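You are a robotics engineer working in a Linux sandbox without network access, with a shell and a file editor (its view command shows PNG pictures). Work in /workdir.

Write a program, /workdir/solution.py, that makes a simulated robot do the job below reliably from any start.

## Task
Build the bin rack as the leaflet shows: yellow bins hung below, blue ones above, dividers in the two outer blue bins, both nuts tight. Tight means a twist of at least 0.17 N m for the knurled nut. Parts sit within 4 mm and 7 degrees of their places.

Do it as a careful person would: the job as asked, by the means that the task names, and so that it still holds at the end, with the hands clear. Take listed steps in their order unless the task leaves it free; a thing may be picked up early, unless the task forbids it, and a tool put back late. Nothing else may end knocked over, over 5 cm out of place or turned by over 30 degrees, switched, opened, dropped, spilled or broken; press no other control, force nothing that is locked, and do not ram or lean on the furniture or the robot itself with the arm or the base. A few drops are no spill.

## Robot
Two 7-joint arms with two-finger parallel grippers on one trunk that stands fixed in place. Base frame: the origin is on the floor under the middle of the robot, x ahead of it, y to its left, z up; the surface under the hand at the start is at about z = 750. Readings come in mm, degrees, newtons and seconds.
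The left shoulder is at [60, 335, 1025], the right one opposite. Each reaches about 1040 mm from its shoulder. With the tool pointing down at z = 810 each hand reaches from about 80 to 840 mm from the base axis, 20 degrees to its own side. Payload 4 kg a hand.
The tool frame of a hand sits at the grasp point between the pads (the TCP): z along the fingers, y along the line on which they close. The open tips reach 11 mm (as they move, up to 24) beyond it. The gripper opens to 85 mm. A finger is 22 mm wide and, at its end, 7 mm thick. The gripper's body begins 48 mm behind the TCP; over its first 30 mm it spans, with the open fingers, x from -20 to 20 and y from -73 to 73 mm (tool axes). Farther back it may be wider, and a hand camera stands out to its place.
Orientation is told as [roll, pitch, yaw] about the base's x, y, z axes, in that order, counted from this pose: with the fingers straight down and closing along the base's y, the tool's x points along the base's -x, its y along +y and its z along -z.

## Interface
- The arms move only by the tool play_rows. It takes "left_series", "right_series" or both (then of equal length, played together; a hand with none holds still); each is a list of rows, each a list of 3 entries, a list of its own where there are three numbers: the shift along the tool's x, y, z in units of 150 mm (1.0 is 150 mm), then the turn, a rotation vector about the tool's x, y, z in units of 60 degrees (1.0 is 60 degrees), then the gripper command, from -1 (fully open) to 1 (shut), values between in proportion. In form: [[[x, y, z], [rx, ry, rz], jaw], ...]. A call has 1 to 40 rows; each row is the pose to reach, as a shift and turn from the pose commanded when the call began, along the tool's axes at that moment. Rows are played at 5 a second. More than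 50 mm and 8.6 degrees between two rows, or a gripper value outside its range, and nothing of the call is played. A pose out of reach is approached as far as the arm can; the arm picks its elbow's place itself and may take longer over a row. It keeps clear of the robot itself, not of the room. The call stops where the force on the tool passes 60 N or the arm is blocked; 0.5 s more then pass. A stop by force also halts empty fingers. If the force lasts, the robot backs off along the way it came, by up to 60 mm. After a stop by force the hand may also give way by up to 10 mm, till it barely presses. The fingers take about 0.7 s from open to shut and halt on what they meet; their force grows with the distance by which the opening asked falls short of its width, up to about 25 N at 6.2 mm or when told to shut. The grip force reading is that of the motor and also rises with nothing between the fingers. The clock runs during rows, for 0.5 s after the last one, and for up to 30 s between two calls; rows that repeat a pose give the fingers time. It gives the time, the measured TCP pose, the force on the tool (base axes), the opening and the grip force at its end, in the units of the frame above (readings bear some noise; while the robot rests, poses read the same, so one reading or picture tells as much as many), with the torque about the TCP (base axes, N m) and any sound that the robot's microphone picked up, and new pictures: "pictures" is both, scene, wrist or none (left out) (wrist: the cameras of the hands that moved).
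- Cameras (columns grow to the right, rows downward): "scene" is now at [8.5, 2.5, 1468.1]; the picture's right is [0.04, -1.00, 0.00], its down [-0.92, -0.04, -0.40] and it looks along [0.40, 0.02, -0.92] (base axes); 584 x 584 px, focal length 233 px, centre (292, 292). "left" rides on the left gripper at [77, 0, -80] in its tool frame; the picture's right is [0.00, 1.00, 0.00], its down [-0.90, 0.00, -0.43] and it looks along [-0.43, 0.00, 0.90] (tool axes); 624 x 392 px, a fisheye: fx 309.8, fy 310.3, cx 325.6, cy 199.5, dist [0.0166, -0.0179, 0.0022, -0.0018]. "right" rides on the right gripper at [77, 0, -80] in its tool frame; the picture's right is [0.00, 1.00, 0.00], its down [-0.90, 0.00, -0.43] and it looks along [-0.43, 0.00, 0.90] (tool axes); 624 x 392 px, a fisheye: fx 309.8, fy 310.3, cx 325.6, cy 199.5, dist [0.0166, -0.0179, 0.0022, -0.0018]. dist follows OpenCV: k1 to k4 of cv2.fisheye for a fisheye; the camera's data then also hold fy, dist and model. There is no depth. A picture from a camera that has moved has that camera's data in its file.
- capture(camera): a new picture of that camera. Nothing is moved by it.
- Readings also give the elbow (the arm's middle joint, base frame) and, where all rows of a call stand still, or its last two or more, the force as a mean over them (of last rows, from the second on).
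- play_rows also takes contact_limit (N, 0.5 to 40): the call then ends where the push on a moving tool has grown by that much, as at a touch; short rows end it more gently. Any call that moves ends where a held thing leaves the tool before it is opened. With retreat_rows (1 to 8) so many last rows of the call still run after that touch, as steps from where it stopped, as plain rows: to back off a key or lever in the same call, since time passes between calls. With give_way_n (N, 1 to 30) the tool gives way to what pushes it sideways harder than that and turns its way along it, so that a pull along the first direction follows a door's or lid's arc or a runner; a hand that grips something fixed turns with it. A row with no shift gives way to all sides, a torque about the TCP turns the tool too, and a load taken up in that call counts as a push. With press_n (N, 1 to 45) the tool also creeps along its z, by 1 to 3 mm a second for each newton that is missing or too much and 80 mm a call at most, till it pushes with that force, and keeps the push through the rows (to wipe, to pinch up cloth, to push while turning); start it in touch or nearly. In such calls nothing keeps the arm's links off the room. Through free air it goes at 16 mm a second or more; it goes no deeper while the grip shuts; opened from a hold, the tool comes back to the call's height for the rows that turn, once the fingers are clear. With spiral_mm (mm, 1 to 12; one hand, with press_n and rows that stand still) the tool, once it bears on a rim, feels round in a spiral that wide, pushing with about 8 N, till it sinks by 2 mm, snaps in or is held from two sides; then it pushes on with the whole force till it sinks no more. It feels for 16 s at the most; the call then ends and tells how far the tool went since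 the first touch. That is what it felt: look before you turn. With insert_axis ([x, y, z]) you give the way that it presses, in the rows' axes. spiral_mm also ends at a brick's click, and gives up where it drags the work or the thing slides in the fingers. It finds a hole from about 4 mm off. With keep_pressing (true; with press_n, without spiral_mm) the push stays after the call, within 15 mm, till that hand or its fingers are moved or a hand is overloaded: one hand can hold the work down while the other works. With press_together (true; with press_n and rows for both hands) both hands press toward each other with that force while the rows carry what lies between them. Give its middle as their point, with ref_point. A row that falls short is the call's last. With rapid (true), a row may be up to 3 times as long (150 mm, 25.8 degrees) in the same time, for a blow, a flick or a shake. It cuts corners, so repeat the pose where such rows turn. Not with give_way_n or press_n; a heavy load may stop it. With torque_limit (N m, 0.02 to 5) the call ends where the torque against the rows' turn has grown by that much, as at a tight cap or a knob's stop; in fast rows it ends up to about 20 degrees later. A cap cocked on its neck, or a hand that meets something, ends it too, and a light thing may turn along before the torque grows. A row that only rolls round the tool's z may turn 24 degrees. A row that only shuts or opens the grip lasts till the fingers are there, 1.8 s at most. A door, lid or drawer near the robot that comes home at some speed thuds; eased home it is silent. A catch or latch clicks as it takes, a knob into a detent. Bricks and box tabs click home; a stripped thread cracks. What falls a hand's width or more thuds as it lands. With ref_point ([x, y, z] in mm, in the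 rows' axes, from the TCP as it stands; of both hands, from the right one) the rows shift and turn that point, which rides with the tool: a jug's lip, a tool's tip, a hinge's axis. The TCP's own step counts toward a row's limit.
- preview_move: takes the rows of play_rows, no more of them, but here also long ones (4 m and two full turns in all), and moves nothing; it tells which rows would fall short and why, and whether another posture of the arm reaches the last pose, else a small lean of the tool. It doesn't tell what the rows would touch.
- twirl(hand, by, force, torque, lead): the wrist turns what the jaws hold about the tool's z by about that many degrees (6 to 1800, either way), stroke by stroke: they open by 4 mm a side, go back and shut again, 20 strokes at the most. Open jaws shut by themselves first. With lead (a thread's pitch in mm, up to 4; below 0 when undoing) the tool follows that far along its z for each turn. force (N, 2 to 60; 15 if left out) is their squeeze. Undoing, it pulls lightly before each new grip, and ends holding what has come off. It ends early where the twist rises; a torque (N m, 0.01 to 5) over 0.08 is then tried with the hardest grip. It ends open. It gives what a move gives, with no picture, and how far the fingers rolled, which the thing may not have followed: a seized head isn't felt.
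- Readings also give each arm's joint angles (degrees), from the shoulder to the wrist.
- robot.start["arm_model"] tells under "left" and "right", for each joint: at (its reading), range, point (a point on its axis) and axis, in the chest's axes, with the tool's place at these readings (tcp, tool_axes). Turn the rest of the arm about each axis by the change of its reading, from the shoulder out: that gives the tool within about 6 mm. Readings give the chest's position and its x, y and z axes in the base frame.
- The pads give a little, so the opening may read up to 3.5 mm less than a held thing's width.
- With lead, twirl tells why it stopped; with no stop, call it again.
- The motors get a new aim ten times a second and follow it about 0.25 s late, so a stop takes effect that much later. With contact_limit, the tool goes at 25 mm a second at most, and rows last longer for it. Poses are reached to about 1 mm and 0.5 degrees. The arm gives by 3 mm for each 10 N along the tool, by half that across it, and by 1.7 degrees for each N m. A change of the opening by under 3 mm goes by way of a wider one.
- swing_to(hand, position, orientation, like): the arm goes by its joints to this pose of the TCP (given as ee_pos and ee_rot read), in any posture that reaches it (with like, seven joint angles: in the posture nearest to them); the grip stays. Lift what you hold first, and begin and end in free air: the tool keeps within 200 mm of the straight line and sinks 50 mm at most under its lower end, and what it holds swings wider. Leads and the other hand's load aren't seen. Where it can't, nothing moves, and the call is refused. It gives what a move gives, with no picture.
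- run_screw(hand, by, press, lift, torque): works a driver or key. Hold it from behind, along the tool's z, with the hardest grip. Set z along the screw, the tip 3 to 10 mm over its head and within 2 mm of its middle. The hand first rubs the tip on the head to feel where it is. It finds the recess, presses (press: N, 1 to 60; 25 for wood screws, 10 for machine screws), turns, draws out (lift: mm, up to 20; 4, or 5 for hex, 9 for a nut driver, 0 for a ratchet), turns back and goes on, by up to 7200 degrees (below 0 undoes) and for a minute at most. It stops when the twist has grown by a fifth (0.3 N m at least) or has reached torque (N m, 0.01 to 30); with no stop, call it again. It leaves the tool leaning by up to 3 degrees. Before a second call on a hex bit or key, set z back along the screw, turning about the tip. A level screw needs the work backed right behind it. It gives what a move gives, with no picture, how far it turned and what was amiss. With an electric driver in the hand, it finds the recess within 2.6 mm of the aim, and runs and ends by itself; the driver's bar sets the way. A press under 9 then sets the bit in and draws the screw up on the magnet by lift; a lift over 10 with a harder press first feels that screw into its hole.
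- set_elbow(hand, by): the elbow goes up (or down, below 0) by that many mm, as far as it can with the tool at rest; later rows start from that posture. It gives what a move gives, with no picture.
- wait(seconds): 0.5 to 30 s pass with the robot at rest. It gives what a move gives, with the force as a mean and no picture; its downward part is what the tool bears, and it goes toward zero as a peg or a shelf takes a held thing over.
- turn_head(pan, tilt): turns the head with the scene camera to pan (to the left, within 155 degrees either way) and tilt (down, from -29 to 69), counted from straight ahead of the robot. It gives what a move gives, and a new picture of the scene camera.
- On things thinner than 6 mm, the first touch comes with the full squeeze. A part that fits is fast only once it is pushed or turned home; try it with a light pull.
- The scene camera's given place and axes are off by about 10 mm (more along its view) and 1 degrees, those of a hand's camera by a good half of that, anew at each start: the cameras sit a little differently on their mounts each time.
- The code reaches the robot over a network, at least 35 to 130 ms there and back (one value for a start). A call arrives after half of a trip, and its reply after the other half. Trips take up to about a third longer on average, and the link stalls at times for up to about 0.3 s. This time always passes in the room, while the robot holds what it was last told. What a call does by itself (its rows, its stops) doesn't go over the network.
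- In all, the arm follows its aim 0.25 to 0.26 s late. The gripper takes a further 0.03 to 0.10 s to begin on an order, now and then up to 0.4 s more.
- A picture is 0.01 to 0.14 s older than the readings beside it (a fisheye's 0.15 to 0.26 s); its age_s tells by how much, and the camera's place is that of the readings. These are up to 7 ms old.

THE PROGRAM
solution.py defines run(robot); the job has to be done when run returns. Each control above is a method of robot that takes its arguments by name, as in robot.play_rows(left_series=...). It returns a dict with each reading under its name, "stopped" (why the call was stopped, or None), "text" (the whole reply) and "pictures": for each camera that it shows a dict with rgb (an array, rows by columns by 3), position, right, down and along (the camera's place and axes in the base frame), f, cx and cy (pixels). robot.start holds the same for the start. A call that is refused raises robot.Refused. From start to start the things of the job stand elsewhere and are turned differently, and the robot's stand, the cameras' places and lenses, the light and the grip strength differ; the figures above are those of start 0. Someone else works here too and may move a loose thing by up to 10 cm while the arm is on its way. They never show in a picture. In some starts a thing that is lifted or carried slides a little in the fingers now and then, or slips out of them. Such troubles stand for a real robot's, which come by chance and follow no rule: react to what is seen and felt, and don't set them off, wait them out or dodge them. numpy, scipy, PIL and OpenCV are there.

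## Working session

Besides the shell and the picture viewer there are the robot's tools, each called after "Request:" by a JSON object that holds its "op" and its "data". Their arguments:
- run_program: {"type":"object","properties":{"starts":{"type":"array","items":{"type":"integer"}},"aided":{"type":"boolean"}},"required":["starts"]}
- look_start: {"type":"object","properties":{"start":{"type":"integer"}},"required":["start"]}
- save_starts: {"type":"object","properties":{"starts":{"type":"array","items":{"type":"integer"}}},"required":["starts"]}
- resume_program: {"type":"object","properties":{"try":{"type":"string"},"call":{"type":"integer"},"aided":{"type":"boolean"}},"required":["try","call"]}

Start 0 reads:
time_s: 0.0
left_ee_pos: [507.6, 193.6, 1053.5]
left_ee_rot: [0.0, 0.0, 0.0]
left_force: [-0.5, 0.1, 0.2]
left_moment: [-0.02, -0.01, 0.01]
left_gripper_width: 85.1
left_grip_force: 0.1
left_joint angles: [-4.8, 25.8, -34.8, 76.6, 14.5, 81.9, 150.8]
left_elbow: [241.8, 351.8, 1405.7]
right_ee_pos: [411.2, -205.9, 1100.8]
right_ee_rot: [0.0, 0.0, 0.0]
right_force: [-1.0, 0.1, -0.4]
right_moment: [-0.03, -0.02, 0.02]
right_gripper_width: 85.2
right_grip_force: 0.0
right_joint angles: [-32.2, 20.8, -73.0, 86.1, 19.8, 87.7, 139.5]
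right_elbow: [178.6, -414.1, 1420.6]
chest position: [0.1, -0.1, 1024.8]
chest axes: [[1.0, -0.0002, 0.0], [0.0002, 1.0, 0.0], [0.0, 0.0, 1.0]]
head pan, tilt: [2.2, 66.7]
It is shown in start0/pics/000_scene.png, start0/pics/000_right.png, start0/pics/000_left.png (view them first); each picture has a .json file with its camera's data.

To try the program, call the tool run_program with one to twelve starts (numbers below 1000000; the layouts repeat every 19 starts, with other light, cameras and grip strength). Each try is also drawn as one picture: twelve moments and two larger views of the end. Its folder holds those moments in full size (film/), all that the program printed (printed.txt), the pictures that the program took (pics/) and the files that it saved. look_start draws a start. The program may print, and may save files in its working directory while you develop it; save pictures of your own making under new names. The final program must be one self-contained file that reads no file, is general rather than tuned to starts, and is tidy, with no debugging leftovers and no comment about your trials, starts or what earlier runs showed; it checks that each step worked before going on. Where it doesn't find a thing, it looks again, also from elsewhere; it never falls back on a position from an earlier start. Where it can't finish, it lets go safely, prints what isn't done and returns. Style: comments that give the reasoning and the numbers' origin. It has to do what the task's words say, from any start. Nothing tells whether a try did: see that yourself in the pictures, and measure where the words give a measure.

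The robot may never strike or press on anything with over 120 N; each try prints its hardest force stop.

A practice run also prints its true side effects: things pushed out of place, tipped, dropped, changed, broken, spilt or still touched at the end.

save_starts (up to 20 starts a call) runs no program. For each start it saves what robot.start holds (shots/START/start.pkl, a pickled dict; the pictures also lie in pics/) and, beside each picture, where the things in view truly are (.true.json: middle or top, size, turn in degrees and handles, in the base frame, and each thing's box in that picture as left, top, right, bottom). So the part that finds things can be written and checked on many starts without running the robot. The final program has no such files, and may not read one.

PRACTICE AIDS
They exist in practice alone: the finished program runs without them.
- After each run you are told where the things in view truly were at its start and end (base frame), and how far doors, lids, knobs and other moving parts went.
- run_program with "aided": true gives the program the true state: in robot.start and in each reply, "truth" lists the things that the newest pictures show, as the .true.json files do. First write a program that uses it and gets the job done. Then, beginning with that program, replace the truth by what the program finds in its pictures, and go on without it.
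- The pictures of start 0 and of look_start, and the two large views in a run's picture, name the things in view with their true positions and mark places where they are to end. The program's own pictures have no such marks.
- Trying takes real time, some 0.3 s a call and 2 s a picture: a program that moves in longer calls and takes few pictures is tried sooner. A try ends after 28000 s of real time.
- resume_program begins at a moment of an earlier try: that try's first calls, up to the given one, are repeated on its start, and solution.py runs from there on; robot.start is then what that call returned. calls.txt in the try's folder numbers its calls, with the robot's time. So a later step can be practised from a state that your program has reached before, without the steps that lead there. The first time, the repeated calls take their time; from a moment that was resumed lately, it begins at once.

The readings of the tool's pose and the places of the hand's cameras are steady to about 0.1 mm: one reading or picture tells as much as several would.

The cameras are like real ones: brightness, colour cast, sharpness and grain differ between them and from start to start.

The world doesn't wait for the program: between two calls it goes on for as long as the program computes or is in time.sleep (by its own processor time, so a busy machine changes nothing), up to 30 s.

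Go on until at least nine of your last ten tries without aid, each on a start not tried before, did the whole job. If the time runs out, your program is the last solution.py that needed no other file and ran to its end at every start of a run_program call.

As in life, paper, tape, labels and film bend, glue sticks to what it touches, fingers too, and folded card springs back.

```bash
cd /workdir; ls -laR . | head -50; cat start0/pics/*.json; nproc; free -g; python3 --version
```

```text
.:
total 16
drwxr-xr-x  4 agent agent 4096 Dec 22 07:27 .
drwxr-xr-x 22 root  root  4096 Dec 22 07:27 ..
drwxr-xr-x  2 agent agent 4096 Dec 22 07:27 pics
drwxr-xr-x  3 agent agent 4096 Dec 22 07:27 start0

./pics:
total 8
drwxr-xr-x 2 agent agent 4096 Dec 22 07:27 .
drwxr-xr-x 4 agent agent 4096 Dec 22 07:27 ..

./start0:
total 12
drwxr-xr-x 3 agent agent 4096 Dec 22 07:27 .
drwxr-xr-x 4 agent agent 4096 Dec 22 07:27 ..
drwxr-xr-x 2 agent agent 4096 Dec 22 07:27 pics

./start0/pics:
total 1076
drwxr-xr-x 2 agent agent   4096 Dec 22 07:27 .
drwxr-xr-x 3 agent agent   4096 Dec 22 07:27 ..
-rw-r--r-- 1 agent agent    271 Jan  1  1970 000_left.json
-rw-r--r-- 1 agent agent 332191 Jan  1  1970 000_left.png
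-rw-r--r-- 1 agent agent    271 Jan  1  1970 000_right.json
-rw-r--r-- 1 agent agent 315166 Jan  1  1970 000_right.png
-rw-r--r-- 1 agent agent    190 Jan  1  1970 000_scene.json
-rw-r--r-- 1 agent agent 426750 Jan  1  1970 000_scene.png
{"position": [430.8, 193.7, 1132.6], "right": [-0.0006, 1.0, -0.0015], "down": [0.9019, 0.0011, 0.4318], "along": [0.4318, -0.001, -0.9019], "f": 309.8, "cx": 325.6, "cy": 199.5, "fy": 310.3, "dist": [0.0166, -0.0179, 0.0022, -0.0018], "model": "fisheye", "age_s": 0.259}{"position": [332.9, -206.3, 1180.6], "right": [-0.0001, 1.0, -0.0007], "down": [0.9019, 0.0004, 0.432], "along": [0.432, -0.0005, -0.9019], "f": 309.8, "cx": 325.6, "cy": 199.5, "fy": 310.3, "dist": [0.0166, -0.0179, 0.0022, -0.0018], "model": "fisheye", "age_s": 0.241}{"position": [8.5, 2.5, 1468.1], "right": [0.039, -0.9992, 0.0], "down": [-0.9178, -0.0359, -0.3953], "along": [0.395, 0.0154, -0.9185], "f": 233.0, "cx": 292.0, "cy": 292.0, "age_s": 0.026}2
               total        used        free      shared  buff/cache   available
Mem:               3           0           3           0           0           3
Swap:              0           0           0
Python 3.13.15
```

View /workdir/start0/pics/000_scene.png

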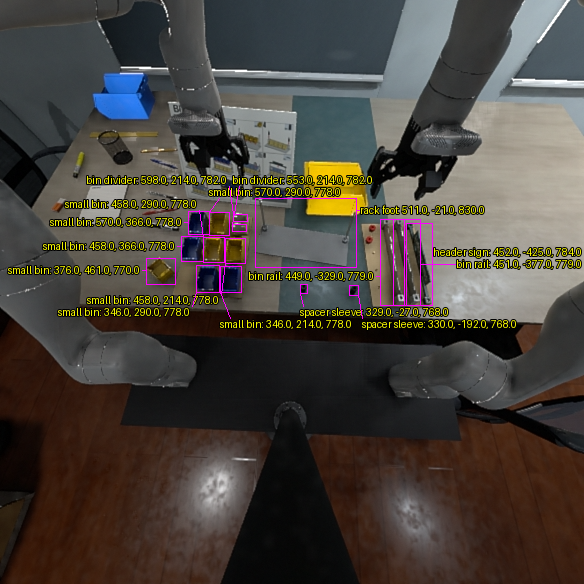

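View /workdir/start0/pics/000_right.png

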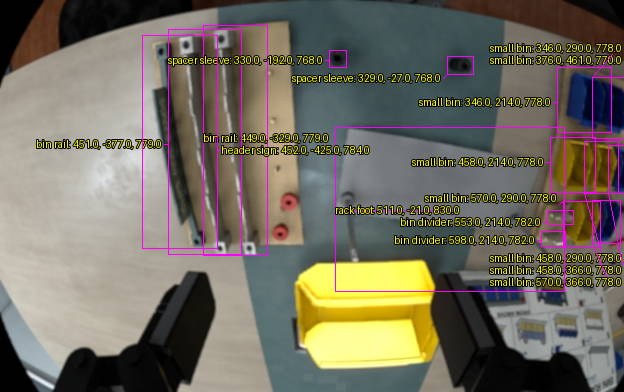

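View /workdir/start0/pics/000_left.png

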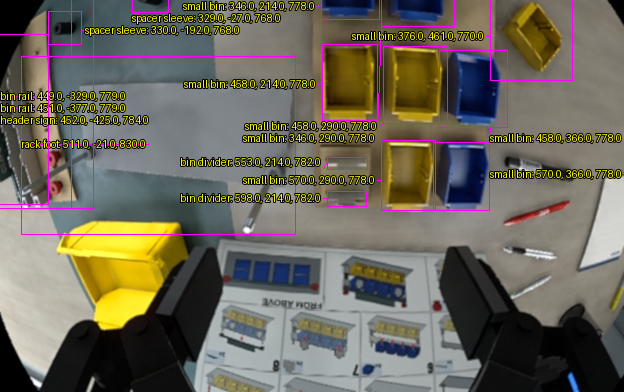

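Request:
{"op": "save_starts", "data": {"starts": [0,1,2,3,4,5,6,7,8,9,10,11,12,13,14,15,16,17,18]}}

```text
shots/0: start.pkl, pics/000_scene.true.json, pics/000_right.true.json, pics/000_left.true.json
shots/1: start.pkl, pics/000_scene.true.json, pics/000_right.true.json, pics/000_left.true.json
shots/2: start.pkl, pics/000_scene.true.json, pics/000_right.true.json, pics/000_left.true.json
shots/3: start.pkl, pics/000_scene.true.json, pics/000_right.true.json, pics/000_left.true.json
shots/4: start.pkl, pics/000_scene.true.json, pics/000_right.true.json, pics/000_left.true.json
shots/5: start.pkl, pics/000_scene.true.json, pics/000_right.true.json, pics/000_left.true.json
shots/6: start.pkl, pics/000_scene.true.json, pics/000_right.true.json, pics/000_left.true.json
shots/7: start.pkl, pics/000_scene.true.json, pics/000_right.true.json, pics/000_left.true.json
shots/8: start.pkl, pics/000_scene.true.json, pics/000_right.true.json, pics/000_left.true.json
shots/9: start.pkl, pics/000_scene.true.json, pics/000_right.true.json, pics/000_left.true.json
shots/10: start.pkl, pics/000_scene.true.json, pics/000_right.true.json, pics/000_left.true.json
shots/11: start.pkl, pics/000_scene.true.json, pics/000_right.true.json, pics/000_left.true.json
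shots/12: start.pkl, pics/000_scene.true.json, pics/000_right.true.json, pics/000_left.true.json
shots/13: start.pkl, pics/000_scene.true.json, pics/000_right.true.json, pics/000_left.true.json
shots/14: start.pkl, pics/000_scene.true.json, pics/000_right.true.json, pics/000_left.true.json
shots/15: start.pkl, pics/000_scene.true.json, pics/000_right.true.json, pics/000_left.true.json
shots/16: start.pkl, pics/000_scene.true.json, pics/000_right.true.json, pics/000_left.true.json
shots/17: start.pkl, pics/000_scene.true.json, pics/000_right.true.json, pics/000_left.true.json
shots/18: start.pkl, pics/000_scene.true.json, pics/000_right.true.json, pics/000_left.true.json
```

```bash
cd /workdir; ls shots/0 shots/0/pics; cat shots/0/pics/000_scene.true.json; echo; python3 -c "
import pickle
d=pickle.load(open('shots/0/start.pkl','rb'))
for k,v in d.items():
    if k!='pictures': print(k, v)
    else:
        for c,p in v.items(): print(c,{a:b for a,b in p.items() if a!='rgb'})
"
```

```text
shots/0:
pics
start.pkl

shots/0/pics:
000_left.json
000_left.png
000_left.true.json
000_right.json
000_right.png
000_right.true.json
000_scene.json
000_scene.png
000_scene.true.json
{"time_s": 0.0, "things": [{"name": "rack foot", "centre": [511.0, -21.0, 830.0], "size": [330.0, 130.0, 160.0], "yaw": -98.0, "tilt": 0, "foot_top_z": [750.0, 910.0], "box": [255, 198, 356, 267]}, {"name": "bin rail", "centre": [449.0, -329.0, 779.0], "size": [322.0, 18.0, 42.0], "yaw": 2.0, "tilt": 0, "foot_top_z": [758.0, 800.0], "box": [380, 219, 404, 305]}, {"name": "small bin", "centre": [376.0, 461.0, 770.0], "size": [54.0, 82.0, 40.0], "yaw": 141.0, "tilt": 0, "foot_top_z": [750.0, 790.0], "box": [146, 258, 175, 284]}, {"name": "small bin", "centre": [458.0, 290.0, 778.0], "size": [54.0, 82.0, 40.0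], "yaw": -90.0, "tilt": 0, "foot_top_z": [758.0, 798.0], "box": [203, 237, 224, 262]}, {"name": "small bin", "centre": [458.0, 214.0, 778.0], "size": [54.0, 82.0, 40.0], "yaw": -90.0, "tilt": 0, "foot_top_z": [758.0, 798.0], "box": [225, 238, 245, 263]}, {"name": "small bin", "centre": [570.0, 290.0, 778.0], "size": [54.0, 82.0, 40.0], "yaw": -90.0, "tilt": 0, "foot_top_z": [758.0, 798.0], "box": [209, 212, 229, 235]}, {"name": "spacer sleeve", "centre": [329.0, -27.0, 768.0], "size": [20.0, 19.0, 36.0], "yaw": 36.0, "tilt": 0, "foot_top_z": [750.0, 786.0], "box": [300, 284, 307, 293]}, {"name": "bin divider", "centre": [553.0, 214.0, 782.0], "size": [47.0, 3.0, 48.0], "yaw": -90.0, "tilt": 0, "foot_top_z": [758.0, 806.0], "box": [232, 224, 246, 231]}, {"name": "bin rail", "centre": [451.0, -377.0, 779.0], "size": [322.0, 18.0, 42.0], "yaw": 2.0, "tilt": 0, "foot_top_z": [758.0, 800.0], "box": [393, 219, 420, 305]}, {"name": "small bin", "centre": [346.0, 290.0, 778.0], "size": [54.0, 82.0, 40.0], "yaw": -90.0, "tilt": 0, "foot_top_z": [758.0, 798.0], "box": [196, 265, 219, 292]}, {"name": "small bin", "centre": [346.0, 214.0, 778.0], "size": [54.0, 82.0, 40.0], "yaw": -90.0, "tilt": 0, "foot_top_z": [758.0, 798.0], "box": [220, 266, 241, 292]}, {"name": "small bin", "centre": [458.0, 366.0, 778.0], "size": [54.0, 82.0, 40.0], "yaw": -90.0, "tilt": 0, "foot_top_z": [758.0, 798.0], "box": [181, 236, 203, 261]}, {"name": "small bin", "centre": [570.0, 366.0, 778.0], "size": [54.0, 82.0, 40.0], "yaw": -90.0, "tilt": 0, "foot_top_z": [758.0, 798.0], "box": [188, 211, 209, 234]}, {"name": "spacer sleeve", "centre": [330.0, -192.0, 768.0], "size": [20.0, 19.0, 36.0], "yaw": -146.0, "tilt": 0, "foot_top_z": [750.0, 786.0], "box": [349, 285, 358, 295]}, {"name": "bin divider",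 "centre": [598.0, 214.0, 782.0], "size": [47.0, 3.0, 48.0], "yaw": -90.0, "tilt": 0, "foot_top_z": [758.0, 806.0], "box": [233, 214, 247, 221]}, {"name": "header sign", "centre": [452.0, -425.0, 784.0], "size": [322.0, 18.0, 52.0], "yaw": 2.0, "tilt": 0, "foot_top_z": [758.0, 810.0], "box": [406, 223, 432, 305]}]}
stopped None
text time_s: 0.0
left_ee_pos: [507.6, 193.6, 1053.5]
left_ee_rot: [0.0, 0.0, 0.0]
left_force: [-0.5, 0.1, 0.2]
left_moment: [-0.02, -0.01, 0.01]
left_gripper_width: 85.1
left_grip_force: 0.1
left_joint angles: [-4.8, 25.8, -34.8, 76.6, 14.5, 81.9, 150.8]
left_elbow: [241.8, 351.8, 1405.7]
right_ee_pos: [411.2, -205.9, 1100.8]
right_ee_rot: [0.0, 0.0, 0.0]
right_force: [-1.0, 0.1, -0.4]
right_moment: [-0.03, -0.02, 0.02]
right_gripper_width: 85.2
right_grip_force: 0.0
right_joint angles: [-32.2, 20.8, -73.0, 86.1, 19.8, 87.7, 139.5]
right_elbow: [178.6, -414.1, 1420.6]
chest position: [0.1, -0.1, 1024.8]
chest axes: [[1.0, -0.0002, 0.0], [0.0002, 1.0, 0.0], [0.0, 0.0, 1.0]]
head pan, tilt: [2.2, 66.7]
time_s 0.0
left_ee_pos [507.6, 193.6, 1053.5]
left_ee_rot [0.0, 0.0, 0.0]
left_force [-0.5, 0.1, 0.2]
left_moment [-0.02, -0.01, 0.01]
left_gripper_width 85.1
left_grip_force 0.1
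left_joint angles [-4.8, 25.8, -34.8, 76.6, 14.5, 81.9, 150.8]
left_elbow [241.8, 351.8, 1405.7]
right_ee_pos [411.2, -205.9, 1100.8]
right_ee_rot [0.0, 0.0, 0.0]
right_force [-1.0, 0.1, -0.4]
right_moment [-0.03, -0.02, 0.02]
right_gripper_width 85.2
right_grip_force 0.0
right_joint angles [-32.2, 20.8, -73.0, 86.1, 19.8, 87.7, 139.5]
right_elbow [178.6, -414.1, 1420.6]
chest position [0.1, -0.1, 1024.8]
chest axes [[1.0, -0.0002, 0.0], [0.0002, 1.0, 0.0], [0.0, 0.0, 1.0]]
head pan, tilt [2.2, 66.7]
scene {'position': array([   8.5,    2.5, 1468.1]), 'right': array([ 0.039 , -0.9992,  0.    ]), 'down': array([-0.9178, -0.0359, -0.3953]), 'along': array([ 0.395 ,  0.0154, -0.9185]), 'f': 233.0, 'cx': 292.0, 'cy': 292.0, 'age_s': 0.026}
right {'position': array([ 332.9, -206.3, 1180.6]), 'right': array([-1.e-04,  1.e+00, -7.e-04]), 'down': array([9.019e-01, 4.000e-04, 4.320e-01]), 'along': array([ 4.320e-01, -5.000e-04, -9.019e-01]), 'f': 309.8, 'cx': 325.6, 'cy': 199.5, 'fy': 310.3, 'dist': array([ 0.0166, -0.0179,  0.0022, -0.0018]), 'model': 'fisheye', 'age_s': 0.241}
left {'position': array([ 430.8,  193.7, 1132.6]), 'right': array([-6.0e-04,  1.0e+00, -1.5e-03]), 'down': array([0.9019, 0.0011, 0.4318]), 'along': array([ 0.4318, -0.001 , -0.9019]), 'f': 309.8, 'cx': 325.6, 'cy': 199.5, 'fy': 310.3, 'dist': array([ 0.0166, -0.0179,  0.0022, -0.0018]), 'model': 'fisheye', 'age_s': 0.259}
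arm_model {'left': {'at': [-4.84, 25.81, -34.76, 76.6, 14.51, 81.95, 150.77], 'range': [[-175.0, 175.0], [-126.0, 126.0], [-175.0, 175.0], [2.0, 145.0], [-175.0, 175.0], [-117.0, 117.0], [-175.0, 175.0]], 'point': [[60.0, 330.0, -128.4], [59.5, 335.4, 0.0], [150.3, 349.4, 189.4], [238.7, 351.7, 380.4], [416.1, 245.4, 352.9], [507.5, 194.0, 338.2], [507.5, 193.8, 170.7]], 'axis': [[0.0, 0.0, -1.0], [-0.0843, 0.9964, 0.0], [0.4339, 0.0367, 0.9002], [0.4422, 0.8619, -0.2483], [0.8642, -0.4835, -0.1393], [0.4882, 0.8727, -0.0002], [0.0006, -0.0006, -1.0]], 'slides': [False, False, False, False, False, False, False], 'tcp': [507.6, 193.7, 28.7], 'tool_axes': [[-1.0, -0.0002, -0.0006], [-0.0002, 1.0, -0.0006], [0.0006, -0.0006, -1.0]]}, 'right': {'at': [-32.22, 20.77, -73.02, 86.07, 19.85, 87.7, 139.48], 'range': [[-175.0, 175.0], [-126.0, 126.0], [-175.0, 175.0], [2.0, 145.0], [-175.0, 175.0], [-117.0, 117.0], [-175.0, 175.0]], 'point': [[60.0, -330.0, -128.4], [57.1, -334.5, 0.0], [116.9, -379.7, 196.7], [176.1, -414.9, 395.6], [330.7, -275.0, 389.6], [411.0, -206.1, 385.4], [411.0, -205.9, 217.9]], 'axis': [[0.0, 0.0, 1.0], [0.5331, 0.846, 0.0], [-0.3, 0.1891, -0.935], [-0.6008, 0.7239, 0.3391], [-0.7598, -0.649, 0.0393], [-0.6495, 0.7603, -0.0001], [-0.0007, -0.0004, 1.0]], 'slides': [False, False, False, False, False, False, False], 'tcp': [411.1, -205.8, 75.9], 'tool_axes': [[-1.0, 0.0002, -0.0007], [0.0002, 1.0, 0.0004], [0.0007, 0.0004, -1.0]]}}
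```

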